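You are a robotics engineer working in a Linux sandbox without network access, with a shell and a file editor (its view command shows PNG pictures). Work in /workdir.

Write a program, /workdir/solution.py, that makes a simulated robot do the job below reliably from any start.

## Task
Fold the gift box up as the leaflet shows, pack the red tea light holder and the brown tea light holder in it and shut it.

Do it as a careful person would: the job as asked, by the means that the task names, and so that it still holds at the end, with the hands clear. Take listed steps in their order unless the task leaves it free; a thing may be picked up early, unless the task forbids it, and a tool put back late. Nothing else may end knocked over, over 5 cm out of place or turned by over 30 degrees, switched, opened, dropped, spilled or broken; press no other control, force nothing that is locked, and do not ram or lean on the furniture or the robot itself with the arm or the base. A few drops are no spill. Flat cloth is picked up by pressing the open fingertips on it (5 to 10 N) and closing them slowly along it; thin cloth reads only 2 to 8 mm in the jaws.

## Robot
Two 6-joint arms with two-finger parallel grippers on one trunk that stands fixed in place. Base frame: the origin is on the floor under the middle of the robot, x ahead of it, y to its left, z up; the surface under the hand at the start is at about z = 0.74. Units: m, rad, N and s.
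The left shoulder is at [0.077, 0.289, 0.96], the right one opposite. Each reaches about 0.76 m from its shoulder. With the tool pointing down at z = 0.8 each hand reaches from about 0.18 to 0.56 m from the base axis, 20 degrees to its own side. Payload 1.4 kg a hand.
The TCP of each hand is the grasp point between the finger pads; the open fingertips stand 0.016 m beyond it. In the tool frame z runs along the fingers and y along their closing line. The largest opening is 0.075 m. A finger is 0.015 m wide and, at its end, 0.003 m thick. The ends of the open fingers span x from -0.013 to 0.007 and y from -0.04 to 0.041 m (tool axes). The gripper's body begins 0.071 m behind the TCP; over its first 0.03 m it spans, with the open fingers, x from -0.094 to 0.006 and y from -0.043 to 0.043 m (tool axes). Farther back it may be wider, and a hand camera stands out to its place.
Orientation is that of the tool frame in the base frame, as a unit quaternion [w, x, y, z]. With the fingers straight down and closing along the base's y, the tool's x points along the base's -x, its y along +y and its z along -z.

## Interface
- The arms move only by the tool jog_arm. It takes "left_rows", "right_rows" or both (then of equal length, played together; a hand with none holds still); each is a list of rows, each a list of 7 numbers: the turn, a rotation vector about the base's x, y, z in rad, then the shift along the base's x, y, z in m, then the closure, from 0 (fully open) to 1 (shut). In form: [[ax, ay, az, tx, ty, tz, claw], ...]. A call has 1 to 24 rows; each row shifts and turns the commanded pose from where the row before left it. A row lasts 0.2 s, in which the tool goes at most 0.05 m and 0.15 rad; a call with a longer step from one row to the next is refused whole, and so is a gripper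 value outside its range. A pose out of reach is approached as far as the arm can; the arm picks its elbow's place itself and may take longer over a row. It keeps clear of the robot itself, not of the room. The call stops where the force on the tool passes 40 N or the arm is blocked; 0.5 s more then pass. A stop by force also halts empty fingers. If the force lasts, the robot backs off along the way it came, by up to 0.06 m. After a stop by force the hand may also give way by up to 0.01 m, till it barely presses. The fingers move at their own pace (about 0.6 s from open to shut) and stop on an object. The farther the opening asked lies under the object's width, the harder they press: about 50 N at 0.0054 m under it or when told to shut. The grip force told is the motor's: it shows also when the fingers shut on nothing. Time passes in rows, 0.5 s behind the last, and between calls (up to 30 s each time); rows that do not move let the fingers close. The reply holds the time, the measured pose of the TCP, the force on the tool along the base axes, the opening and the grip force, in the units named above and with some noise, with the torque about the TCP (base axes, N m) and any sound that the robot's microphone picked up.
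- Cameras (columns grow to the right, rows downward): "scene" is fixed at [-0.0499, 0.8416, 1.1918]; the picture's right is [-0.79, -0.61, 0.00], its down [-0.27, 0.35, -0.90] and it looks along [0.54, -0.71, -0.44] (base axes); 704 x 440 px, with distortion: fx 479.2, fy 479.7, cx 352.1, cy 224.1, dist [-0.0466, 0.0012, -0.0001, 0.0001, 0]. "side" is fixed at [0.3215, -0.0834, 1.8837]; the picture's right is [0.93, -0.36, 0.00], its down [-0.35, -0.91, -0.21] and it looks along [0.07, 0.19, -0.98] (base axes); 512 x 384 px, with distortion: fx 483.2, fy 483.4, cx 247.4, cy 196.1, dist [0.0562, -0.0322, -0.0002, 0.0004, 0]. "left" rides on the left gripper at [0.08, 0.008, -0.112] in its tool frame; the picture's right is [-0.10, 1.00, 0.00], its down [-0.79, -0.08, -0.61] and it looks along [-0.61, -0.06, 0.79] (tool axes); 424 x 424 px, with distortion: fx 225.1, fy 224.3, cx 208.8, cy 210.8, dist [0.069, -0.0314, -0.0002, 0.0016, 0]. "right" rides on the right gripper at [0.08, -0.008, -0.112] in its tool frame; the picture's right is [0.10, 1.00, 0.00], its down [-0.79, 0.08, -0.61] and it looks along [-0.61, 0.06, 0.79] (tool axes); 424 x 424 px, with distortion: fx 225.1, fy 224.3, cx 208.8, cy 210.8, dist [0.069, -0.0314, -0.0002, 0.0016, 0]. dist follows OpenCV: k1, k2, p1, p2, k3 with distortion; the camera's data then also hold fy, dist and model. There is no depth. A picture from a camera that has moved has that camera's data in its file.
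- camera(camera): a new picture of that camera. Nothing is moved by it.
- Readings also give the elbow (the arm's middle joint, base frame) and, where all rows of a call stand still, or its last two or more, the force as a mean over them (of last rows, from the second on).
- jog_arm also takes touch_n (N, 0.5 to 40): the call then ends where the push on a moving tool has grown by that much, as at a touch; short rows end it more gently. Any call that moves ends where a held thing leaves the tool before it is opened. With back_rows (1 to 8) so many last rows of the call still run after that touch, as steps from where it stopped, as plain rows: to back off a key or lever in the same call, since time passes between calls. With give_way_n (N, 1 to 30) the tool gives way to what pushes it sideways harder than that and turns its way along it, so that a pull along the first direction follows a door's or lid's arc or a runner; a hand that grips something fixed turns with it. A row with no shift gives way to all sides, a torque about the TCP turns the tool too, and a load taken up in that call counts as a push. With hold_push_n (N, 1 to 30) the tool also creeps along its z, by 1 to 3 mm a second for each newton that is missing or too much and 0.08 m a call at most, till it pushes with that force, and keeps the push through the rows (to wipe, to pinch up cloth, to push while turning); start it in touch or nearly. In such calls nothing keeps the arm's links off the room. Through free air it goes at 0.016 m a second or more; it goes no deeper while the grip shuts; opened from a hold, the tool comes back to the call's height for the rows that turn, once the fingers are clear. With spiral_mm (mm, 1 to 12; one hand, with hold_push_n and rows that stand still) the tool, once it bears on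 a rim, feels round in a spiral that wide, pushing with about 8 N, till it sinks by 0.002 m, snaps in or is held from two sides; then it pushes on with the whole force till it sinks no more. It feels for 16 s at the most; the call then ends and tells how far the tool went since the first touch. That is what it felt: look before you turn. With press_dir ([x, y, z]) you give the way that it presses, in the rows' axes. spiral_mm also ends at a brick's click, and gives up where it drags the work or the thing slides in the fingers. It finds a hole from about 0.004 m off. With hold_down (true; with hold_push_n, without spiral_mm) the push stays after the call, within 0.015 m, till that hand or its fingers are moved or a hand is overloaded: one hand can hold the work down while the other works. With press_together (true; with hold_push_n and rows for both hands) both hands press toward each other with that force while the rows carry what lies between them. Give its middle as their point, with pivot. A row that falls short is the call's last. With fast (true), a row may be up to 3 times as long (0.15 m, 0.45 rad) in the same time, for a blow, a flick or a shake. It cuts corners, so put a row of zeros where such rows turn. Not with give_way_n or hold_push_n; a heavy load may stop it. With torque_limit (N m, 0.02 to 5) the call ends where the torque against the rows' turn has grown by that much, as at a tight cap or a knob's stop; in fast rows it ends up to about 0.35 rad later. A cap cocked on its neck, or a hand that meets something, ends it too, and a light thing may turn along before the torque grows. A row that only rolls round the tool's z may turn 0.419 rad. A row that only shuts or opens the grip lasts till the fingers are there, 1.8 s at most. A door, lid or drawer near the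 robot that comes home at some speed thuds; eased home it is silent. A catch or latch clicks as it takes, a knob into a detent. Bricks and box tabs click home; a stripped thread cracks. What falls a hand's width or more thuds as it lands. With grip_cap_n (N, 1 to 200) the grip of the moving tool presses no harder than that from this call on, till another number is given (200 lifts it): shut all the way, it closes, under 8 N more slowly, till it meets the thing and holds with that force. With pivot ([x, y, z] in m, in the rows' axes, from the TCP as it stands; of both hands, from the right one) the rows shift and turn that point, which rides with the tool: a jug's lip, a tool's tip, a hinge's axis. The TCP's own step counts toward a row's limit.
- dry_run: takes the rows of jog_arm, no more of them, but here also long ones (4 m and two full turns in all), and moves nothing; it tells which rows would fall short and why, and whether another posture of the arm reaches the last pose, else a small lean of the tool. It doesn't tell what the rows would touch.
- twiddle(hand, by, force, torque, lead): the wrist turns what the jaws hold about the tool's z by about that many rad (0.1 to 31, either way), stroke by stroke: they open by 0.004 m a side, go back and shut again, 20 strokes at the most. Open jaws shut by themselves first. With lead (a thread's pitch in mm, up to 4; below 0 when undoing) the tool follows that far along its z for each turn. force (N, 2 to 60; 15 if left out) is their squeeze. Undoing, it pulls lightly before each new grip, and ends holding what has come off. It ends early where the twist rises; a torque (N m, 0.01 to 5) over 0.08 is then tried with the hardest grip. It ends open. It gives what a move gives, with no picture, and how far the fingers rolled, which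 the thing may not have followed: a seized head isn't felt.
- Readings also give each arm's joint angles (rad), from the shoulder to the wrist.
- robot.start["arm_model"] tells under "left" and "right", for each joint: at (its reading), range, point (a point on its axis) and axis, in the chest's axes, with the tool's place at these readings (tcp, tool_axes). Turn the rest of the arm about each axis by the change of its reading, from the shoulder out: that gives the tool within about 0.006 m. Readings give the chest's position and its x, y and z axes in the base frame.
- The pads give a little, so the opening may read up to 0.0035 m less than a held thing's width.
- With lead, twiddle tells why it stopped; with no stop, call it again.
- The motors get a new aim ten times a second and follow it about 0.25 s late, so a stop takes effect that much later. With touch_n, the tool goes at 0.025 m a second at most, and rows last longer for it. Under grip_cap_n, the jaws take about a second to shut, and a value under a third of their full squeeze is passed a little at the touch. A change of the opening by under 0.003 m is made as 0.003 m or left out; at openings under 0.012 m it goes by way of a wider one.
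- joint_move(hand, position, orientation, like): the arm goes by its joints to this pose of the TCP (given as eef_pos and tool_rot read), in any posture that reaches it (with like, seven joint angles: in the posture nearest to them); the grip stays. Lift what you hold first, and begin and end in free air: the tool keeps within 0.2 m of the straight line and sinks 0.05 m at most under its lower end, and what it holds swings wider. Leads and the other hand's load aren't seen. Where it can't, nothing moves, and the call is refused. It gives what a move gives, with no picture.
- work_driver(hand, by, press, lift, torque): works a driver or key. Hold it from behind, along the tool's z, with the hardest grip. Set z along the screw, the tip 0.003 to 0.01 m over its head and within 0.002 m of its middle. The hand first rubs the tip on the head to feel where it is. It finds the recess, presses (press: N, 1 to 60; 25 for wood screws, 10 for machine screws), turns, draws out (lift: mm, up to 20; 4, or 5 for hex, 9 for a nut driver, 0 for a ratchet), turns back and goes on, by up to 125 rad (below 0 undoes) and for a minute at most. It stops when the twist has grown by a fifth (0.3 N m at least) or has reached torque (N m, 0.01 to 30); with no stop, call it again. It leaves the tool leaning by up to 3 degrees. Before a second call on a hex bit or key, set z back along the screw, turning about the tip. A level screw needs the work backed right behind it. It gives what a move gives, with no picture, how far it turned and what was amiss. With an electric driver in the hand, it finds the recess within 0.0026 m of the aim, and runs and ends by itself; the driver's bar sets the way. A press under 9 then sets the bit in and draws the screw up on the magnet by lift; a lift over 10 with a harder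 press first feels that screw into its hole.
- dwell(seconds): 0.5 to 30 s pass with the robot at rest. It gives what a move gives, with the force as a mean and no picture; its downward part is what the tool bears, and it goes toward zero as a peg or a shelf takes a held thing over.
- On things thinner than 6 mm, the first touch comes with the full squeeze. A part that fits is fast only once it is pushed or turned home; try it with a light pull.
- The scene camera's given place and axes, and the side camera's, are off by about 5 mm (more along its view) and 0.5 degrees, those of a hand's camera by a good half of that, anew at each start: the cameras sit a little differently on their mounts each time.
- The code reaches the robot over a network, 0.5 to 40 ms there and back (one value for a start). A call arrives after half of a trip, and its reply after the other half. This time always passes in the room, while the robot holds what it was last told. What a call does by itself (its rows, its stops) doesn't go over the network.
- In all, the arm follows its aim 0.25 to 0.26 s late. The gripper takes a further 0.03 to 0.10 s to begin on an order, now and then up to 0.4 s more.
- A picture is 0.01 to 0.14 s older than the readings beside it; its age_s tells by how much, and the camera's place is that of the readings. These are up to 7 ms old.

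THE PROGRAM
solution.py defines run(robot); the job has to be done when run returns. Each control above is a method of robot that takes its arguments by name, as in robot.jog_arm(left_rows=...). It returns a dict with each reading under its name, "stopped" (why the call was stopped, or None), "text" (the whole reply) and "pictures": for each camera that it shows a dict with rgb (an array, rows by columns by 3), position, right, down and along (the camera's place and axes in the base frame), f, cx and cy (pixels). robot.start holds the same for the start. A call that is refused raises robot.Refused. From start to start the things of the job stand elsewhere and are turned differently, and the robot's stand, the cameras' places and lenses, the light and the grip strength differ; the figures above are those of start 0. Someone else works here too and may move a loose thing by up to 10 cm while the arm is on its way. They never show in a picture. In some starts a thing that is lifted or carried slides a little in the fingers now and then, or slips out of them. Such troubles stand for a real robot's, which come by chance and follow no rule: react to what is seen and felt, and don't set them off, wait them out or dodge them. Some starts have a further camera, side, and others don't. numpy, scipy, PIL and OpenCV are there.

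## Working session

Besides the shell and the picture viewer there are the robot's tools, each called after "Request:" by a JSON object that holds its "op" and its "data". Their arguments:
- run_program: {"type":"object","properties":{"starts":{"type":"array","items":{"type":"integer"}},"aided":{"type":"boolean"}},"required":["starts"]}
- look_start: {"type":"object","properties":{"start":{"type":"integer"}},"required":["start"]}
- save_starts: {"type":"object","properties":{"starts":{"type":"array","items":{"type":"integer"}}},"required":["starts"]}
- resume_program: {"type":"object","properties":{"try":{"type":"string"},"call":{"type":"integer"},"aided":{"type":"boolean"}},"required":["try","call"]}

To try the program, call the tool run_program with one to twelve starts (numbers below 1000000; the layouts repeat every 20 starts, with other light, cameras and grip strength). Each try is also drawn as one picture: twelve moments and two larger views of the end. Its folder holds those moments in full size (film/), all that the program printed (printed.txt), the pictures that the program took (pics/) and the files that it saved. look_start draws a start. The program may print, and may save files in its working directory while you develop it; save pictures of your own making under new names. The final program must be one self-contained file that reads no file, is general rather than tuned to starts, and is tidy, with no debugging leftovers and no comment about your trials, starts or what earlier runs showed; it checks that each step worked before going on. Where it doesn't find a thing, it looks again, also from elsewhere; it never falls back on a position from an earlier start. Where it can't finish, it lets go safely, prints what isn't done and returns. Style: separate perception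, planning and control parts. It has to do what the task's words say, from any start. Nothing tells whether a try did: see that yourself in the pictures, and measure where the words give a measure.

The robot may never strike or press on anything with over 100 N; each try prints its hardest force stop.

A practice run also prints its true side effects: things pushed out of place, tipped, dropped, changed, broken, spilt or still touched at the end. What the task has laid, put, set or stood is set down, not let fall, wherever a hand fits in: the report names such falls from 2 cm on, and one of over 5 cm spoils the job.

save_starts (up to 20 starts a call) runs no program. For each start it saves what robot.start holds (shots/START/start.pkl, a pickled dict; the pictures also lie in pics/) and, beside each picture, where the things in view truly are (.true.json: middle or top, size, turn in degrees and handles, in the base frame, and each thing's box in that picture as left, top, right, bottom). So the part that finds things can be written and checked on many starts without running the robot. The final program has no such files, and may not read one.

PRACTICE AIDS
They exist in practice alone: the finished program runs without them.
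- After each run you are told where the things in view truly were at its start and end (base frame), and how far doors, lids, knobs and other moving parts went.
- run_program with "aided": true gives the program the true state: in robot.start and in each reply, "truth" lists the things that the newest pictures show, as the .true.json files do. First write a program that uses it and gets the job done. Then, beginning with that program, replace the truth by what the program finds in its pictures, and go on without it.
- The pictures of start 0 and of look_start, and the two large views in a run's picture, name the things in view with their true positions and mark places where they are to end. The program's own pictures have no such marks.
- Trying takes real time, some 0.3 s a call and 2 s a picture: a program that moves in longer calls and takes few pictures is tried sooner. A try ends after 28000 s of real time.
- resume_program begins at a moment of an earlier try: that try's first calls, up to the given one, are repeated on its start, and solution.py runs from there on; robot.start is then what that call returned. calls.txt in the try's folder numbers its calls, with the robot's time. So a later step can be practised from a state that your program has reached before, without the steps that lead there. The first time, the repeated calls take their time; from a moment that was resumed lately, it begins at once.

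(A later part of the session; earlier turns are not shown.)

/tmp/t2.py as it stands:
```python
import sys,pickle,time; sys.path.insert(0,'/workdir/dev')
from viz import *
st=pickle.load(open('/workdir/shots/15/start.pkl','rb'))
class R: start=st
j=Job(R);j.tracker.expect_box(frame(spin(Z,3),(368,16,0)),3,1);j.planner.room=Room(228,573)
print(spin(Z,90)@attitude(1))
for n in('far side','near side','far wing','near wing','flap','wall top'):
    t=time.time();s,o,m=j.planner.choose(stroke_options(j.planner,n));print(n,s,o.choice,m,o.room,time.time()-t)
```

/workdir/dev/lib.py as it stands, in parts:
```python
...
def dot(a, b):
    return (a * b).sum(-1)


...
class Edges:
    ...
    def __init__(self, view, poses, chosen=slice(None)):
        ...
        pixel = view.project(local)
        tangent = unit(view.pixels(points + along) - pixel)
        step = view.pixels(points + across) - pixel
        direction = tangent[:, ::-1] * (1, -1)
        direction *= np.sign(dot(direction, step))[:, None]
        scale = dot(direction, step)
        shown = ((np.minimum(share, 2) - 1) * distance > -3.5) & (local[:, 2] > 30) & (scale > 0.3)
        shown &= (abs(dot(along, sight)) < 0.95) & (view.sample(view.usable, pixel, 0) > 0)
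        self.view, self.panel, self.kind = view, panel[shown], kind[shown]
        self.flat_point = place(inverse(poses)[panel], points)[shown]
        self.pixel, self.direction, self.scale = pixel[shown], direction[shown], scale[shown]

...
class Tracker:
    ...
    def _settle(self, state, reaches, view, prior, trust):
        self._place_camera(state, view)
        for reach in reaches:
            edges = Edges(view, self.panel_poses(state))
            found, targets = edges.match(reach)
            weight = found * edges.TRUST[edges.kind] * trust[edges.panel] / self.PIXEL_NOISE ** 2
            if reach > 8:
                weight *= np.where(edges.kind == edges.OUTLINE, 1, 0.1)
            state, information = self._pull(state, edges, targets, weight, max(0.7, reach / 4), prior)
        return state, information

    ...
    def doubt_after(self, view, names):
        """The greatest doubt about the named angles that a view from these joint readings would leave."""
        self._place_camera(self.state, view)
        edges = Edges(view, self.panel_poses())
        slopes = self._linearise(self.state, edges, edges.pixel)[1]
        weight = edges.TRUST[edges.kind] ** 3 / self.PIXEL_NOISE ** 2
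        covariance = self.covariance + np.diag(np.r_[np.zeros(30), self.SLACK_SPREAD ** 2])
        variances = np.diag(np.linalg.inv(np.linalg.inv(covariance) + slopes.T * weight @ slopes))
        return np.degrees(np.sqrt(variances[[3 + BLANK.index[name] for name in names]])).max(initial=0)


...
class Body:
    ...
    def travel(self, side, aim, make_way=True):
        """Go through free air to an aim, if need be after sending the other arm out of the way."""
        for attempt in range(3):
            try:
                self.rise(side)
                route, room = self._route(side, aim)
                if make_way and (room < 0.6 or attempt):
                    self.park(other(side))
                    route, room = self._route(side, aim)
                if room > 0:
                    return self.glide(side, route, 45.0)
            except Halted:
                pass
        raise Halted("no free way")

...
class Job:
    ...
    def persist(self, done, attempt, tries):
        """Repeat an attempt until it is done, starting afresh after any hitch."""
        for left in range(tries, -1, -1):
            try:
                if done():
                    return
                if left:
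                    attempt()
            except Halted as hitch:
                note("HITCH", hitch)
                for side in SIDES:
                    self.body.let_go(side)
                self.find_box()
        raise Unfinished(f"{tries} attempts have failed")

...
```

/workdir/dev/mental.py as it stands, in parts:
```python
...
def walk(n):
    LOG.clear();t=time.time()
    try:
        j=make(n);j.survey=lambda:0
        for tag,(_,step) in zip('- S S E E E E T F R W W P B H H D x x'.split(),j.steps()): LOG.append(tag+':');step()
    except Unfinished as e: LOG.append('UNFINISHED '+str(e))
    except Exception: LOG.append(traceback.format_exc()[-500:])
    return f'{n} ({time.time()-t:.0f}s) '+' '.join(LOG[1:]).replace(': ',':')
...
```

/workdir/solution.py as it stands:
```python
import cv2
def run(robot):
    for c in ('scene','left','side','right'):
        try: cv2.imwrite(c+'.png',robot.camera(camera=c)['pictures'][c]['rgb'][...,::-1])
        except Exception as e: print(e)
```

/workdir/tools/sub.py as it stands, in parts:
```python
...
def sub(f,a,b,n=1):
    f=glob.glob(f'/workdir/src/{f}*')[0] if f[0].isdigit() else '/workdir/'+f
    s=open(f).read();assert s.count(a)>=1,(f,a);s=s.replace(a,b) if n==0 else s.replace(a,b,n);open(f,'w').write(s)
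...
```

```bash
cd /workdir; cat src/50_planning.py
```

```text
# ======================================================================================
# Planning
# ======================================================================================

@dataclass
class Aim:
    """A pose of a hand, its opening, and the force that it exerts at a point of the tool."""

    pose: np.ndarray
    opening: float
    force: np.ndarray = field(default_factory=lambda: np.zeros(3))
    point: np.ndarray = field(default_factory=lambda: fingertip(0, 0.0))

    def moved(self, motion):
        return Aim(motion @ self.pose, self.opening, rotate(motion[:3, :3], self.force), self.point)

    def raised(self, height):
        return Aim(frame(origin=Z * height) @ self.pose, self.opening, point=self.point)

    def backed(self, distance):
        return Aim(self.pose @ frame(origin=-Z * distance), self.opening, point=self.point)


def attitude(flip, roll=0.0, pitch=0.0):
    """Fingers down and closing along x, finger `flip` towards +x.

    Roll lifts that finger by turning about y; pitch leans the hand about its closing line.
    """
    return spin(-Y, roll) @ np.c_[flip * Y, flip * X, -Z] @ spin(Y, pitch)


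def tip_aim(site, at, rotation, opening, finger=0, force=(0, 0, 0), squeeze=0.0):
    """The aim that puts a fingertip at a point; point, rotation and force are in the site's frame."""
    point = fingertip(finger, opening)
    point[0] = 4.0 if rotation[2, 0] < 0.05 else -3.0
    local = Aim(frame(rotation, at - rotate(rotation, point)), max(opening - squeeze, 0.0),
                np.array(force, float), point)
    return local.moved(site)


def leaning(leans, yaws=8, ways=8):
    """Attitudes with the fingers down, turned and leant every way, each with its lean."""
    return [(spin(rotate(spin(Z, way), X), lean) @ spin(Z, yaw) @ attitude(1), lean)
            for lean in leans for way in np.arange(ways if lean else 1) * 360 / ways
            for yaw in np.arange(yaws) * 360 / yaws]


def body_clearance(centres):
    """Clearance from the robot's own base plate, as its guard reckons it."""
    beyond = np.stack([centres[..., 0] - 168, np.maximum(784 - centres[..., 2], centres[..., 2] - 877)], -1)
    distance = np.linalg.norm(np.maximum(beyond, 0), axis=-1) + np.minimum(beyond.max(-1), 0)
    return (distance - SPHERE_RADII).min(-1) + 16


def arm_clearance(centres, others):
    """Clearance between two arms, as the robot's guard reckons it."""
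    a, b = np.float32(centres[..., BULKY, :] - 500), np.float32(others[..., BULKY, :] - 500)
    squares = dot(a, a)[..., :, None] + dot(b, b)[..., None, :] - 2 * a @ np.swapaxes(b, -1, -2)
    radii = np.float32(SPHERE_RADII[BULKY])
    return (np.sqrt(abs(squares)) - (radii[:, None] + radii)).min((-1, -2)) + 16


def other(side):
    return SIDES[side == "left"]


@dataclass
class Option:
    """One way of doing a step: the choices made, its key aims, and how it is rated."""

    choice: object
    aims: list
    cost: float = 0.0
    room: float = 1.0


@dataclass
class Plan:
    """Which hand works in which way, how the other one helps, and the merit of that."""

    merit: float = -np.inf
    side: str = None
    work: Option = None
    help: Option = None


class Planner:
    """Rates aims by how much room the arm has there: 1 is ample, 0 just touches a limit."""

    def __init__(self, tracker):
        self.tracker, self.room = tracker, Room()

    def joints(self, side, aims, motions=np.eye(4)):
        """True and commanded joint angles for the aims, carried along by each of the motions."""
        motions = motions[..., None, :, :]
        poses = motions @ np.array([aim.pose for aim in aims])
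        forces = rotate(motions[..., :3, :3], [aim.force for aim in aims])
        true, reading = self.tracker.joints_for(side, poses)
        return true, reading + self.tracker.arms[side].lead(true, place(poses, [aim.point for aim in aims]), forces)

    def room_at(self, side, true, commanded, openings):
        arm = self.tracker.arms[side]
        room = (np.minimum(arm.margin(commanded), arm.margin(true)) - 0.03) / 0.12
        fit = room > 0
        openings = np.broadcast_to(openings, room.shape)[fit]
        guard = body_clearance(arm.spheres(commanded[fit], openings)) / 20
        things = (self.room.clearance(arm.spheres(true[fit], openings)) - SPHERE_RADII).min(-1) / 15
        room[fit] = np.minimum(room[fit], np.minimum(guard, things))
        return np.minimum(room, 1.0)

    def card(self, touched=(), poses=None):
        """A search tree of points on the raised panels, but for the named ones."""
        poses = self.tracker.panel_poses() if poses is None else poses
        panels = np.r_[BLANK.face_panel, BLANK.edge_panel]
        points = place(poses[panels], np.r_[BLANK.face_point, BLANK.edge_point])
        kept = ~np.isin(panels, [BLANK.index[name] for name in touched]) & (points[:, 2] > TABLE + 8)
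        return cKDTree(np.r_[points[kept], np.zeros((1, 3))])

    @staticmethod
    def card_room(card, poses, openings):
        """Room between the hand and the table or the card."""
        centres = carry(poses, hand_spheres(openings))
        radii = SPHERE_RADII[:centres.shape[-2]]
        room = np.minimum((centres[..., 2] - radii - TABLE)[..., radii > 10].min(-1),
                          (card.query(centres, distance_upper_bound=60)[0] - radii).min(-1))
        return (room + 2) / 8

    def rate_card_room(self, options, touched=(), poses=None, spare=0.0):
        """Limit the options' room to what the card leaves, and drop those that are left with none."""
        card = self.card(touched, poses)
        for option in options:
            room = self.card_room(card, np.array([aim.pose for aim in option.aims]), [aim.opening for aim in option.aims])
            option.room = min(option.room, room.min() - spare)
        return [option for option in options if option.room > 0.15]

    def merits(self, side, options, motions=np.eye(4)):
        """For each motion of the box and each option, the least room along its aims less its cost."""
        aims = [aim for option in options for aim in option.aims]
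        room = self.room_at(side, *self.joints(side, aims, motions), [aim.opening for aim in aims])
        tips = np.array([carry(aim.pose, fingertip([-1, 1], aim.opening)) for aim in aims])
        inside = place(motions[..., None, None, :, :], tips)[..., 0].min(-1) - self.room.front
        room = np.where([aim.force[2] < -5 for aim in aims], np.minimum(room, inside / 20 - 0.2), room)
        starts = np.cumsum([0] + [len(option.aims) for option in options[:-1]])
        room = np.minimum(np.minimum.reduceat(room, starts, -1), [option.room for option in options])
        return np.where(room > 0.15, room - [option.cost for option in options], -np.inf)

    def _swept(self, side, options, motion):
        """For each option, the arm's spheres at its aims, both as they truly are and as they are commanded."""
        aims = [aim for option in options for aim in option.aims]
        spheres = self.tracker.arms[side].spheres(np.array(self.joints(side, aims, motion)), [a.opening for a in aims])
        return spheres.reshape(2, len(options), -1, *spheres.shape[-2:]).swapaxes(0, 1)

    def choose(self, works, helps=None, motion=np.eye(4), sides=SIDES, to_beat=-np.inf):
        """The best plan for the box as it stands, or as it would stand after a motion."""
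        best = Plan(to_beat)
        for side in sides if works and helps != [] else ():
            merits = self.merits(side, works, motion)
            if helps is None:
                best = max(best, Plan(merits.max(), side, works[merits.argmax()]), key=lambda plan: plan.merit)
                continue
            help_merits = self.merits(other(side), helps, motion)
            ranked = [k for k in np.argsort(-help_merits)[:120] if help_merits[k] > best.merit]
            if not ranked or merits.max() <= best.merit:
                continue
            helpers = self._swept(other(side), [helps[k] for k in ranked], motion)
            for i in np.argsort(-merits)[:25]:
                if merits[i] <= best.merit:
                    break
                worker = self._swept(side, [works[i]], motion)[0]
                apart = arm_clearance(worker[:, :, None], helpers[:, :, None]).min((1, 2, 3))
                together = np.minimum(merits[i], help_merits[ranked]) - np.maximum(1 - apart / 50, 0)
                together[apart < 15] = -np.inf
                if together.max() > best.merit:
                    best = Plan(together.max(), side, works[i], helps[ranked[together.argmax()]])
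        return best

    def still_fits(self, plan, name):
        """Whether a stroke that was planned earlier still has room."""
        option = Option(plan.work.choice, plan.work.choice.key_aims(BLANK.crease_frame(self.tracker.panel_poses(), name)))
        return self.merits(plan.side, [option])[0] > 0

    def route(self, side, reading, aim, opening, others):
        """Aims that lead through free air from the present joint readings to the aim, and their room.

        The straight way in joint space is compared with many that pass through two via points.
        """
        arm, card = self.tracker.arms[side], self.card()
        ends = np.array([self.tracker.hand_pose(side, reading), aim.pose])
        goal = self.tracker.joints_for(side, aim.pose)[1]
        chance = np.random.default_rng(0)
        shifts = chance.normal(size=(160, 2, 3)) * (80, 80, 110) * chance.random((160, 1, 1))
        shifts[..., 2] = abs(shifts[..., 2])
        shifts[:8] = np.arange(8)[:, None, None] * 25 * Z
        vias = self.tracker.joints_for(side, frame(origin=shifts) @ ends)[1]
        vias = vias[~np.isnan(vias).any((1, 2))]
        if not len(vias):
            return [], -np.inf
        paths = np.concatenate([np.linspace(reading, vias[:, 0], 5), np.linspace(vias[:, 0], vias[:, 1], 21)[1:],
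                                np.linspace(vias[:, 1], goal, 5)[1:]]).swapaxes(0, 1)
        poses = self.tracker.hand_pose(side, paths)
        spheres = arm.spheres(paths, opening)
        apart = cKDTree(others).query(spheres, k=6)
        room = np.min([self.room_at(side, paths + self.tracker.state[Tracker.OFFSETS[side]], paths, opening),
                       self.card_room(card, frame(origin=-10 * Z) @ poses, opening),
                       (poses[..., 2, 3] - ends[:, 2, 3].min() + 18) / 12], 0)
        room += np.maximum(0.5 - room[:, :1], 0) * np.clip(1.6 - np.arange(29) / 5, 0, 1)
        room += np.maximum(1 - room[:, -1:], 0) * (np.arange(29) > 24)
        apart = ((apart[0] - np.tile(SPHERE_RADII, 2)[apart[1]]).min(-1) - SPHERE_RADII + 10).min(-1) / 25
        room = np.minimum(np.minimum(room, apart), 1)[:, 1:].min(1)
        best = np.argmax(room - np.linalg.norm(np.diff(poses[..., :3, 3], axis=1), axis=-1).sum(1) / 1000)
        kept = paths[best, [*range(4, 25, 2), 28]]
        kept = kept[np.r_[abs(np.diff(kept, axis=0)).max(1) > 1e-3, True]]
        return [Aim(pose, aim.opening) for pose in self.tracker.hand_pose(side, kept)], room[best]


@dataclass
class Stroke:
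    """One hand folds a panel: the inner finger pins its parent down while the outer one swings it up.

    Points are in the crease's frame.  The hand rolls about the inner fingertip, which stands
    `inset` inside the crease.  A low panel is dragged up by friction on its edge; a steep one
    is pushed over by closing the jaws.
    """

    length: float
    flip: int
    pitch: float
    along: float
    roll: float
    press: float

    STEEP = 35.0

    def inset(self, angle):
        return min(67 - polar(self.length, angle)[0], 46.0)

    def gap(self, inset, roll, angle):
        """The opening at which the outer finger holds the panel at this angle."""
        face = np.linspace((0, 0), polar(self.length, angle), 97) + polar(HALF_CARD, angle - 90) + (inset, -HALF_CARD)
        return np.where(face @ polar(1, roll + 90) >= -3.0 * (angle < 90), face @ polar(1, roll), -np.inf).max()

    def first_roll(self, start):
        return -3.0 if start < 8 else 0.0

    def course(self, inset, start, goal):
        """Pairs of the hand's roll and the panel's angle, from its start towards a goal."""
        first = self.first_roll(start)
        if start > self.STEEP:
            angles = np.linspace(start, goal, 2 + int((goal - start) / 8))[1:]
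            rolls = np.minimum(np.maximum(angles - 82, np.minimum((angles - start) / 3, 8)), self.roll)
            return [(roll, angle) for roll, angle in zip(rolls, angles) if self.gap(inset, roll, angle) > 12]
        rolls = np.linspace(first, self.roll - 6 * (start < 8), 9)[1:]
        height = (polar(self.length, start) + (inset, -HALF_CARD)) @ polar(1, first + 90)
        lifts = height - np.array([inset, -HALF_CARD]) @ polar(1, rolls + 90)
        return list(zip(rolls, np.minimum(rolls + np.degrees(np.arcsin(np.minimum(lifts / self.length, 1))), goal)))

    def aim(self, site, inset, roll, opening, press=0.0, push=0.0, squeeze=0.0):
        return tip_aim(site, (-inset, self.along, HALF_CARD), attitude(self.flip, roll, self.pitch),
                       opening, -self.flip, (-push, 0, -press), squeeze)

    def key_aims(self, site):
        first = self.inset(0)
        return [self.aim(site, first - 10, -3, OPEN).raised(65), self.aim(site, first, -3, OPEN, self.press, 3),
                self.aim(site, first, self.roll, 55, self.press, 3), self.aim(site, 45, self.roll, 60, self.press, 3),
                self.aim(site, 45, self.roll, 25, self.press, 3)]


def _anywhere(*places):
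    return [(pitch, along, abs(pitch) / 100 + abs(along) / 400)
            for pitch, along in product((0, -12, 12, -24, 24), places)]


# For each kind of panel: its length, and the hand's pitch and place along the crease, each with a cost.
# At the front the inner finger has to fit between the ears.
BETWEEN_EARS = [(-24, 0, 0.0), (-16, 8, 0.0), (-32, -8, 0.05), (-8, 17, 0.3)]
STROKES = {"side": (47.9, _anywhere(0, -25, 25, -50, 50)), "wing": (39.7, _anywhere(0, -15, 15)),
           "flap": (39.3, _anywhere(0, -30, 30)), "wall top": (52.0, BETWEEN_EARS), "front wall": (50.5, BETWEEN_EARS)}


def moving_with(name):
    return [n for n, moved in zip(BLANK.names, BLANK.moved_by[:, BLANK.index[name]]) if moved]


def stroke_options(planner, name, setbacks=(), press=20.0):
    """Ways to stroke a panel; those that have met with setbacks count for less."""
    length, places = next(value for key, value in STROKES.items() if name.endswith(key))
    site = BLANK.crease_frame(planner.tracker.panel_poses(), name)
    options = []
    for flip, (pitch, along, cost), roll in product((1, -1), places, (38, 32)):
        stroke = Stroke(length, flip, pitch, along * flip, roll, press)
        cost += (38 - roll) / 30
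        cost += sum(0.07 + 0.07 * (failed.pitch == pitch) for failed in setbacks if failed.flip == flip)
        options.append(Option(stroke, stroke.key_aims(site), cost))
    return planner.rate_card_room(options, moving_with(name) + ["near front ear", "far front ear"])
< truncated lines 297-362 >
...lope, 90), (33, 30)), angle) + polar(HALF_CARD, angle - 90)
        opening = np.interp(angle, (60, 95), (OPEN, 58))
        return self.aim(site, np.maximum(tip + (back_off, 0), (0, 2)), self.roll, opening, polar(push, angle + 90))

    def folding(self, site):
        steps = ((30, self.roll, 50), (31, -27, 46), (30, -13, 41), (27, -3, 37), (24, 0, 30), (20, 0, 20), (18, 0, 10))
        return [self.aim(site, (0, height), roll, opening) for height, roll, opening in steps]


def roll_over_options(planner):
    site = BLANK.crease_frame(planner.tracker.panel_poses(), "front wall")
    start, options = planner.tracker.angle("front wall"), []
    for flip, pitch, along, roll in product((1, -1), (0, -12, 12, -24, 24), (20, 0, 40), (-42, -36)):
        fold = RollOver(flip, pitch, along * flip, roll)
        first = fold.raising(site, start, back_off=10)
        aims = [first.raised(70), first.backed(30), first, fold.raising(site, 90, 8), *fold.folding(site)[2::2]]
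        options.append(Option(fold, aims, abs(pitch) / 100 + abs(along - 20) / 400 + (roll + 42) / 40))
    return planner.rate_card_room(options, moving_with("front wall") + ["near front ear", "far front ear"])


@dataclass
class Pinch:
    """The jaws take an upright wall from above, to slide the box over the table."""

    name: str
    flip: int
    pitch: float
    along: float

    def aim(self, tracker, opening):
        site = BLANK.crease_frame(tracker.panel_poses(), self.name)
        middle = -3.3 if self.name == "front wall" else 30 / np.tan(np.radians(tracker.angle(self.name)))
        height = 19 if self.name.endswith("wing") else 25
        return tip_aim(site, (middle, self.along, height), attitude(self.flip, 0, self.pitch), opening)


def pinch_options(planner):
    tracker, options = planner.tracker, []
    for name in ("near side", "far side", "front wall", "near wing", "far wing"):
        if 55 < tracker.angle(name) < 110 and (tracker.angle("back wall") < 5 or not name.endswith("wing")):
            pinches = [Pinch(name, *choice) for choice in product((1, -1), (0, -15, 15, -28, 28), (0, -30, 30))]
            options += planner.rate_card_room(
                [Option(pinch, [pinch.aim(tracker, 34).raised(55), pinch.aim(tracker, 34)],
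                        abs(pinch.pitch) / 150 + abs(pinch.along) / 500 + 0.1 * name.endswith("wing"))
                 for pinch in pinches], [name, "wall top", "inner wall"])
    return options


def part_way(box, motion, share):
    """The motions that take the box these shares of the way, turning it about its middle."""
    middle, share = box[:3, 3], np.asarray(share, float)
    yaw = np.arctan2(motion[..., 1, 0], motion[..., 0, 0])
    shift = place(motion, middle) - middle
    return frame(origin=shift * share[..., None]) @ pivot(turn(Z, yaw * share), middle)


def relocation(planner, works, helps, to_beat):
    """A motion of the box that gives a step more room, with the plan for sliding it there; else None."""
    tracker, box = planner.tracker, planner.tracker.box
    goals = np.array(list(product(range(240, 461, 18), range(-100, 301, 33), range(-45, 46, 15))), float)
    motions = frame(spin(Z, goals[:, 2]), np.c_[goals[:, :2], np.full(len(goals), box[2, 3])]) @ inverse(box)
    edges = place(tracker.panel_poses()[BLANK.edge_panel], BLANK.edge_point)[::5]
    least = np.minimum(planner.room.clearance(edges) - 3, 14)
    for share in (1, 0.75, 0.5, 0.25):
        moved = carry(part_way(box, motions, share), edges)
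        motions = motions[(planner.room.clearance(moved) > (least if share < 1 else 10)).all(1)]
    motions = motions[place(motions, box[:3, 3])[:, 0] > planner.room.front + 55]
    pinches = pinch_options(planner)
    if not (len(motions) and pinches and works):
        return None
    slides = np.array([np.minimum(planner.merits(side, pinches, motions), planner.merits(side, pinches)) for side in SIDES])
    effort = np.linalg.norm(carry(motions, edges) - edges, axis=-1).max(1) / 2000
    effort += np.maximum(0.5 - slides.max((0, 2)), 0)
    motions, slides, effort = motions[effort < 1], slides[:, effort < 1], effort[effort < 1]
    hopes = np.array([planner.merits(side, works, motions).max(1) for side in SIDES])
    if helps:
        some = helps[::1 + len(helps) // 60]
        hopes = np.minimum(hopes, [planner.merits(other(side), some, motions).max(1) + 0.1 for side in SIDES])
    hopes, best = hopes.max(0) - effort, None
    for i in np.argsort(-hopes)[:40]:
        if hopes[i] <= to_beat:
            break
        merit = planner.choose(works, helps, motions[i], to_beat=to_beat + effort[i]).merit - effort[i]
        if merit > to_beat + 0.01:
            side, k = np.unravel_index(slides[:, i].argmax(), slides[:, i].shape)
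            to_beat, best = merit, (motions[i], Plan(merit, SIDES[side], pinches[k]))
    return best


def posed(tracker, **angles):
    """The panels' poses with some angles changed."""
    state = tracker.state.copy()
    for name, degrees in angles.items():
        state[3 + BLANK.index[name.replace("_", " ")]] = np.radians(degrees)
    return tracker.panel_poses(state)


@dataclass
class Swing:
    """The jaws lift the lid by its flap until a gap stays under it; one finger then pushes it upright."""

    flip: int
    pitch: float
    along: float
    roll: float

    LIFT = 52.0

    def lifting(self, tracker, elevation, opening):
        give = min(elevation / 2.2, 14)
        site = BLANK.crease_frame(posed(tracker, back_wall=elevation - give, lid=give), "flap")
        flap = tracker.angle("flap") - give / 4
        x, z = polar(16, flap)
        return tip_aim(site, (x, self.along, z), attitude(self.flip, flap - 90, self.pitch), opening)

    def pushing(self, site, start):
        """Aims from behind the lid's edge, under it and up; the site is the back wall's crease."""
        under = max(start - 8, 2.5)
        tips = [polar(240, under), polar(190, under + 1)] + [polar(174, a) for a in np.linspace(start + 10, 104, 8)]
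        return [tip_aim(site, (x, self.along, z), attitude(self.flip, self.roll, self.pitch), OPEN, self.flip,
                        (-push, 0, 0)) for (x, z), push in zip(tips, np.linspace(0, 2, len(tips)))]


def swing_options(planner):
    tracker, options = planner.tracker, []
    site = BLANK.crease_frame(tracker.panel_poses(), "back wall")
    for choice in product((1, -1), (0, -12, 12, -24, 24), (0, -30, 30), (-42, -34)):
        swing = Swing(*choice)
        first = swing.lifting(tracker, 0, 26)
        aims = [first.backed(45), first, swing.lifting(tracker, swing.LIFT, 0), *swing.pushing(site, 14)[::3]]
        options.append(Option(swing, aims, abs(swing.pitch) / 100 + abs(swing.along) / 400 + (swing.roll + 42) / 60))
    return planner.rate_card_room(options, ["flap", "lid"])


LID_HINGE = np.array([0.0, 47.9])
LID_LENGTH = 152.5


@dataclass
class Straddle:
    """One finger swings the lid down while the other comes to back the box from behind.

    Points are in the frame of the back wall's crease; `gape` is the angle by which the lid is open.
    """

    flip: int
    pitch: float
    along: float
    roll: float

    LEVER = 58.0

    def aim(self, site, tip, opening=OPEN, force=(0, 0)):
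        return tip_aim(site, (tip[0], self.along, tip[1]), attitude(self.flip, self.roll, self.pitch), opening,
                       -self.flip, (force[0], 0, force[1]))

    def on_lid(self, site, gape, press=0.0, backing=None):
        tip = LID_HINGE + polar(self.LEVER, 180 - gape) + polar(HALF_CARD + 1, 90 - gape)
        opening = OPEN if backing is None else (HALF_CARD - tip[0]) / np.cos(np.radians(self.roll))
        return self.aim(site, tip, opening, polar(press, 270 - gape) - (backing or 0, 0))

    def behind(self, site, tracker):
        hinge = polar(LID_HINGE[1], tracker.angle("back wall"))
        slope = np.tan(np.radians(tracker.angle("back wall") + tracker.angle("lid")))
        return self.aim(site, (max(hinge[0] + (112 - hinge[1]) / slope + 16, 70), 112))


def straddle_options(planner):
    site, options = BLANK.crease_frame(planner.tracker.panel_poses(), "back wall"), []
    for flip, pitch, along, roll in product((1, -1), (0, -12, 12, -24, 24), (0, -30, 30), (-32,)):
        straddle = Straddle(flip, pitch, along, roll)
        aims = [straddle.behind(site, planner.tracker), straddle.on_lid(site, 90, 2), straddle.on_lid(site, 25, 3, 4),
                straddle.on_lid(site, 0, 5)]
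        options.append(Option(straddle, aims, abs(pitch) / 100 + abs(along) / 400))
    return options


@dataclass
class Tuck:
    """Shut fingers stop the box from the front, then push the flap in over the front wall.

    Points are in the frame of the back wall's crease.
    """

    flip: int
    pitch: float
    along: float
    roll: float

    def aim(self, site, tip, push=0.0):
        return tip_aim(site, (tip[0], self.along, tip[1]), attitude(self.flip, self.roll, self.pitch), 0.0,
                       force=(push, 0, 0))

    def stop(self, site, push=0.0, back_off=0.0):
        return self.aim(site, (-167.5 - back_off, 36), push)

    def on_flap(self, site, gape, angle, push=0.0, back_off=0.0):
        way = 180 - gape + angle
        tip = LID_HINGE + polar(LID_LENGTH, 180 - gape) + polar(28, way) + polar(4 + back_off, way - 90)
        return self.aim(site, tip, push)

    def on_lid(self, site, height, press=0.0):
        aim = self.aim(site, (22 - LID_LENGTH, LID_HINGE[1] + HALF_CARD + height))
        return replace(aim, force=-press * Z)


def tuck_options(planner):
    site, options = BLANK.crease_frame(planner.tracker.panel_poses(), "back wall"), []
    for flip, pitch, along, roll in product((1, -1), (0, -12, 12, -24, 24), (0, -25, 25), (40,)):
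        tuck = Tuck(flip, pitch, along, roll)
        aims = [tuck.stop(site, 0, 15).raised(60), tuck.stop(site, 3), tuck.on_flap(site, 25, 60, 0, 22),
                tuck.on_flap(site, 18, 112, 5), tuck.on_lid(site, 0, 8)]
        options.append(Option(tuck, aims, abs(pitch) / 100 + abs(along) / 400))
    return options


@dataclass
class Grasp:
    """The jaws lie across a holder whose underside is at `foot`, the fingertips level with that."""

    foot: np.ndarray
    yaw: float
    pitch: float

    PADS = np.array([-2.0, 0.0, 8.0])
    PITCHES = (0, -14, 14, -27, 27, -38, 38)
    HOVER = 80.0
    LOOSE = 67.0

    def aim(self, opening, press=0.0):
        rotation = spin(Z, self.yaw) @ attitude(1, 0, self.pitch)
        origin = self.foot + 10 * Z - rotate(rotation, self.PADS)
        return Aim(frame(rotation, origin), opening, -press * Z, self.PADS)


def grasp_options(planner, spots, pitch, opening, yaws=24):
    """Ways for the hand to stand at one of some spots, each given with its cost, holding a holder there."""
    options = []
    for (foot, cost), yaw in product(spots, np.arange(yaws) * 360 / yaws):
        grasp = Grasp(foot, yaw, pitch)
        aim = grasp.aim(opening, 3)
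        options.append(Option(grasp, [aim.raised(grasp.HOVER), aim], cost + abs(pitch) / 150))
    return planner.rate_card_room(options, spare=0.2)


def carry_plan(planner, foot, spots):
    """The best way for one hand to take a holder to one of some spots; the setting down is the plan's help."""
    best = Plan()
    for pitch in Grasp.PITCHES:
        if best.merit >= 1 - abs(pitch) / 150:
            break
        picks, sets = grasp_options(planner, [(foot, 0)], pitch, OPEN), None
        for side in SIDES:
            pick = planner.choose(picks, sides=[side])
            if pick.merit > best.merit:
                sets = grasp_options(planner, spots, pitch, Grasp.LOOSE) if sets is None else sets
                put = planner.choose(sets, sides=[side])
                if min(pick.merit, put.merit) > best.merit:
                    best = Plan(min(pick.merit, put.merit), side, pick.work, put.work)
    return best


def box_spots(tracker, packed):
    """Places for a holder on the box's floor, clear of the walls and of those already packed."""
    spots = [(place(tracker.box, (way * x, y, HALF_CARD)), abs(x - 38) / 100 + abs(y - 5) / 200)
             for way, x, y in product((-1, 1), (38, 44, 30), (5, 22, -10))]
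    return [spot for spot in spots if all(np.linalg.norm(spot[0] - holder.foot) > 68 for holder in packed)]


def table_spots(planner):
    """Free places for a holder on the table, each with its distance from the box."""
    feet = np.array(list(product(np.arange(planner.room.front + 45, 480, 35), range(-420, 200, 35), [TABLE])))
    edges = place(planner.tracker.panel_poses()[BLANK.edge_panel], BLANK.edge_point)
    hull = cv2.convexHull(np.float32(edges[:, :2]))
    apart = -np.array([cv2.pointPolygonTest(hull, tuple(foot[:2]), True) for foot in feet])
    free = (apart > 55) & (planner.room.clearance(feet) > 55)
    return list(zip(feet[free], apart[free]))


def viewing_options(target, distances=(450, 410, 370), leans=(0, 12, 24)):
    """Ways for a hand to stand above a point so that its camera has it in the clear."""
    options, sight = [], rotate(spin(-Y, 14), Z)
    for (rotation, _), distance in product(leaning(leans, 12, 6), distances):
        eye = target - rotate(rotation, sight) * distance
        aim = Aim(frame(rotation, eye - rotate(rotation, CAMERA)), OPEN)
        cost = abs(distances[0] - distance) / 300 + (1 + rotation[0, 0]) / 3 + 1 + rotate(rotation, sight)[2]
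        options.append(Option(None, [aim], cost))
    return options


def inspection_plan(planner, names, lenses, hands, tried):
    """The view that tells most about the named panels, near to where the hands are and unlike those tried."""
    tracker, poses, best = planner.tracker, planner.tracker.panel_poses(), Plan()
    chosen = np.isin(BLANK.edge_panel, [BLANK.index[name] for name in names])
    target = (2 * place(poses[BLANK.edge_panel], BLANK.edge_point)[chosen].mean(0) + poses[0, :3, 3]) / 3
    options = [option for option in viewing_options(target, (270, 330), (0, 18, 32))
               if option.aims[0].pose[2, 3] > TABLE + 105]
    options = planner.rate_card_room(options, spare=2)
    places = np.array([option.aims[0].pose for option in options])
    eyes = place(places, CAMERA)
    alike = sum(np.maximum(1 - np.linalg.norm(eyes - eye, axis=1) / 160, 0) for eye in tried)
    for side in SIDES:
        effort = np.linalg.norm(carry(places - hands[side], [(0, 0, 0), (200, 0, 0)]), axis=-1).sum(1) / 1500
        merits = planner.merits(side, options) + [option.cost * 0.8 for option in options] - effort - 3 * alike
        for k in np.argsort(-merits)[:60:3]:
            if merits[k] - 0.4 > best.merit:
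                view = lenses[side]
                view.reading = tracker.joints_for(side, places[k])[1]
                merit = merits[k] - 0.7 * tracker.doubt_after(view, names)
                best = max(best, Plan(merit, side, options[k]), key=lambda plan: plan.merit)
    return best
```

```bash
cd /workdir; cat dev/ev.py dev/ll.py dev/t2.py tools/s tools/k; cat /tmp/mental.txt
```

```text
"""single-step tracker evaluation on logged looks: ev.py run.. [-v]"""
import sys;sys.path.insert(0,'/workdir/dev')
from ll import *
def one(a):
    run,k=a;e=L[run][k];T,v=build(e);n,side,tr,box,search,fresh=e[0],e[1],e[7],e[8],e[9],e[11]
    d0={m:T.doubt(m) for m in BLANK.names};a0={m:T.angle(m) for m in BLANK.names};t=time.time()
    ok=T.observe(v,search)
    bad=[f'{SH[m]}{a0[m]:.0f}~{d0[m]:.0f}>{T.angle(m):.0f}~{T.doubt(m):.1f}({tr[m]:.0f})' for m in BLANK.names[1:] if m in fresh and abs(T.angle(m)-tr[m])>max(3,2.5*T.doubt(m)) and m not in('inner wall','wall top')]
    if {'inner wall','wall top'}<=fresh:
        b=T.angle('inner wall')+T.angle('wall top');tb=tr['inner wall']+tr['wall top']
        if abs(b-tb)>max(3,2.5*T.doubt('wall top')): bad.append(f"TI{a0['inner wall']+a0['wall top']:.0f}~{d0['wall top']:.0f}>{b:.0f}~{T.doubt('wall top'):.1f}({tb:.0f})")
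    errs=[(SH[m],T.angle(m)-tr[m],T.doubt(m)) for m in BLANK.names[1:] if m in fresh and d0[m]>4]
    return run,n,side,ok,T.quality,bad,errs,time.time()-t,k
import time
runs=[a for a in sys.argv[1:] if a[0]!='-'];L={r:looks(r) for r in runs}
if __name__=='__main__':
    from multiprocessing import Pool
    R=Pool(2).map(one,[(r,k) for r in runs for k in range(len(L[r]))],4)
    for run,n,side,ok,q,bad,errs,t,k in R:
        if (bad or not ok) and '-q' not in sys.argv: print(run[-2:],f'#{k}',n,side[0],f'q{q:.2f}',*bad)
    E=np.array([x[1:] for r in R for x in r[6]])
    print(len(R),'looks, failed',sum(not r[3] for r in R),'bad',sum(bool(r[5]) for r in R),'vague err pct50/90/99',np.percentile(abs(E[:,0]),(50,90,99)),'time %.2f'%np.mean([r[7] for r in R]),'q10',np.percentile([r[4] for r in R],10).round(2))
"""load logged looks"""
import sys,pickle;sys.path.insert(0,'/workdir/dev')
from viz import *
np.set_printoptions(precision=1,suppress=True,linewidth=200)
_S=pickle.load(open('/workdir/shots/0/start.pkl','rb'))
ARMS={s:Arm(_S['arm_model'][s],_S['chest position']) for s in SIDES}
def looks(run): return pickle.load(open(f'/workdir/runs/{run}/looks.pkl','rb'))
def build(e):
    n,side,pic,us,reading,mount,before,tr,box,search,tc,fresh=e
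    v=HandView(pic,side,reading,np.eye(4));v.mount=mount;v.usable=np.unpackbits(us)[:v.usable.size].reshape(v.usable.shape).copy();v.classify(tc)
    T=Tracker(ARMS);T.state,T.covariance,T.correction=before[0].copy(),before[1].copy(),dict(before[2]);v.pose=T.camera_pose(v)
    return T,v
import sys;sys.path.insert(0,'/workdir/dev')
from ll import *
ims=[]
for a in sys.argv[1:]:
    r,k=a.split(':');e=looks(r)[int(k)];T,v=build(e);T.observe(v,e[9]);ims.append(overlay(v,T.panel_poses())[:620,:])
while len(ims)%2: ims.append(ims[0]*0)
cv2.imwrite('view/a.png',cv2.resize(np.vstack([np.hstack(ims[i:i+2]) for i in range(0,len(ims),2)]),None,fx=.9,fy=.9,interpolation=cv2.INTER_AREA))
#!/bin/bash
# s RUN.. : marks and hitches only
for R in "$@"; do echo "## $R"; grep -E "MARK|HITCH|UNFIN|Error|wall [0-9]" /workdir/runs/$R/out.txt | sed -E 's/=== MARK ([A-Za-z0-9]+) t ([0-9]+).*/\1/; s/ \|.*//; s/; the commanded.*//; s/\(the readings.*//; s/stopped in //' | cut -c1-${W:-90} | tr '\n' ';'; echo; done
#!/bin/bash
# k [RUN] [from] [to] : shorter log of the last run, without the finished walls
R=${1:-$(ls /workdir/runs | tail -1)}; [ "$R" = - ] && R=$(ls /workdir/runs | tail -1)
W=400 /workdir/tools/l $R $2 $3 | sed -E 's/ [LR][BF]?(8[0-9]|9[0-2])\??\b//g; s/\? / /g; s/\?//g; s/; the commanded pose is now the measured one//; s/\(the readings are from after the stop\)//; s/stopped in //; s/ F\[0 0 0\]//; s/length=[0-9.]*, //;' | cut -c1-${W:-150}
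0 (62s) S:l1.0 S:l0.9 E:r0.8 E:[l>330,98,15] r0.8 E:[l>330,98,-0] l0.9 E:l0.9 T:[l>384,131,0] l1.0 F:l1.0 R:[l>384,98,0] r0.7 W:l1.0 W:l0.9 P:l0.9 B:l0.4 H:<r1.0 p0 box> H:<r0.7 p-38 box> D:l1.0
1 (47s) S:l0.6 S:[l>276,164,45] l0.6 E:[l>294,131,30] r0.8 r0.8 E:l0.6 r0.8 E:[l>330,98,0] l0.9 E:l0.9 T:[l>330,98,15] r1.0 F:[l>330,32,15] r0.7 R:r0.7 W:l0.7 W:[l>366,164,0] l1.0 P:l0.9 B:[l>366,98,0] l0.4 H:<l0.7 p14 box> H:<r0.8 p0 box> D:l0.9
```

```bash
cd /workdir; cat tools/sub.py; cat > tools/build.py <<'E'
"""build.py [final]: concatenates src/*.py -> dev/lib.py ; with 'final' also -> solution.py without the dev notes"""
import glob,sys,ast
s=''.join(open(f).read() for f in sorted(glob.glob('/workdir/src/*.py')))
open('/workdir/dev/lib.py','w').write(s)
if len(sys.argv)>1 and sys.argv[1]=='final':
    drop=set()
    for n in ast.walk(ast.parse(s)):
        if isinstance(n,ast.Expr) and isinstance(n.value,ast.Call) and getattr(n.value.func,'id','') in('note','both'):
            drop|=set(range(n.lineno-1,n.end_lineno))
    f=''.join(l for i,l in enumerate(s.splitlines(True)) if i not in drop).replace('except Halted as hitch:','except Halted:')
    ast.parse(f);open('/workdir/solution.py','w').write(f);print(len(f.splitlines()),'lines')
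E
cat > /tmp/e.py <<'E'
from sub import *
sub('30','''        self.view, self.panel, self.kind = view, panel[shown], kind[shown]
''','''        self.view, self.panel, self.kind = view, panel[shown], kind[shown]
        self.trust = (self.TRUST[kind] * np.clip(abs(dot(normal, sight)) / 0.25, 0.3, 1) ** 2)[shown]
''')
sub('30','weight = found * edges.TRUST[edges.kind] * trust[edges.panel]','weight = found * edges.trust * trust[edges.panel]')
sub('30','weight = edges.TRUST[edges.kind] ** 3 /','weight = edges.trust ** 3 /')
E
PYTHONPATH=tools python3 /tmp/e.py; export OMP_NUM_THREADS=1 OPENBLAS_NUM_THREADS=1; pkill -f mental.py; cat /tmp/mental.txt | cut -c1-260; python3 tools/build.py; python3 dev/ev.py 065_start21 065_start22 065_start36 062_start31 | tail -32
```

```text
import glob
def sub(f,a,b,n=1):
    f=glob.glob(f'/workdir/src/{f}*')[0] if f[0].isdigit() else '/workdir/'+f
    s=open(f).read();assert s.count(a)>=1,(f,a);s=s.replace(a,b) if n==0 else s.replace(a,b,n);open(f,'w').write(s)
def between(f,a,b,new):
    f=glob.glob(f'/workdir/src/{f}*')[0] if f[0].isdigit() else '/workdir/'+f
    s=open(f).read();i=s.index(a);j=s.index(b,i) if b else len(s);open(f,'w').write(s[:i]+new+s[j:])
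0 (62s) S:l1.0 S:l0.9 E:r0.8 E:[l>330,98,15] r0.8 E:[l>330,98,-0] l0.9 E:l0.9 T:[l>384,131,0] l1.0 F:l1.0 R:[l>384,98,0] r0.7 W:l1.0 W:l0.9 P:l0.9 B:l0.4 H:<r1.0 p0 box> H:<r0.7 p-38 box> D:l1.0
1 (47s) S:l0.6 S:[l>276,164,45] l0.6 E:[l>294,131,30] r0.8 r0.8 E:l0.6 r0.8 E:[l>330,98,0] l0.9 E:l0.9 T:[l>330,98,15] r1.0 F:[l>330,32,15] r0.7 R:r0.7 W:l0.7 W:[l>366,164,0] l1.0 P:l0.9 B:[l>366,98,0] l0.4 H:<l0.7 p14 box> H:<r0.8 p0 box> D:l0.9
2 (49s) S:l1.0 S:[l>366,164,15] l1.0 E:l0.5 r0.8 E:[l>330,98,15] r0.8 E:[l>366,164,15] l0.9 E:l0.9 T:r0.8 F:l0.7 R:[l>348,131,15] r0.7 W:l0.7 W:[l>366,131,0] l1.0 P:l0.9 B:l0.4 H:<l1.0 p0 box> H:<r0.8 p-27 box> D:l1.0
21 #65 381 r q0.81 LF83~0>83~0.5(79)
21 #67 394 r q0.92 LF79~0>79~0.5(83)
21 #77 459 r q0.81 TI41~10>34~1.8(40)
21 #86 513 r q0.85 F11~10>6~1.8(13)
21 #88 525 r q0.69 F23~10>18~1.6(24)
21 #90 539 r q0.75 TI94~2>93~1.3(89)
21 #94 575 r q0.88 R83~4>85~1.4(89)
21 #107 652 l q0.87 LW21~10>19~1.2(23)
21 #121 739 l q0.83 P61~10>59~1.1(63)
21 #123 743 l q0.42
21 #134 868 r q0.62 LB85~0>85~0.5(90) RB85~0>85~0.5(90)
21 #135 883 r q0.67 B91~2>93~1.2(90) P80~15>67~1.6(92)
22 #26 151 l q0.89 R106~10>81~0.8(84)
22 #37 212 l q0.85 L45~10>46~0.9(49)
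22 #51 292 l q0.47
22 #96 583 l q0.56 TI78~2>78~1.5(27)
31 #6 492 r q0.93 LF84~4>85~1.4(90) R84~4>86~1.3(91) RF84~4>84~1.5(90)
31 #28 623 l q0.96 P47~10>46~0.9(50)
31 #30 637 l q0.92 P61~10>61~1.0(65)
31 #42 750 r q0.64 LB85~0>85~0.5(90) RB85~0>85~0.5(90)
31 #43 770 l q0.44 B87~2>87~2.0(53) D90~3>90~3.0(54) P89~2>89~2.0(56) LB90~0>90~0.5(86) RB90~0>90~0.5(86)
31 #47 808 l q0.28 B87~2>87~2.0(59) D90~3>90~3.0(58) P89~2>89~2.0(62)
31 #48 811 r q0.47 D58~0>58~0.4(54)
31 #49 816 l q0.54 B60~0>60~0.4(52)
31 #51 847 l q0.42 B87~2>87~2.0(59) D90~3>90~3.0(58) P89~2>89~2.0(61)
31 #52 850 r q0.53 D58~0>58~0.4(54)
31 #53 855 l q0.57 B59~0>59~0.4(52)
31 #55 886 l q0.20 B87~2>87~2.0(70) D90~3>90~3.0(58) P89~2>89~2.0(62)
31 #56 892 l q0.71 F89~3>82~1.9(89) B71~3>66~1.7(53) D59~3>60~1.9(55)
443 looks, failed 7 bad 27 vague err pct50/90/99 [1.3 3.3 6.7] time 0.17 q10 0.72
```

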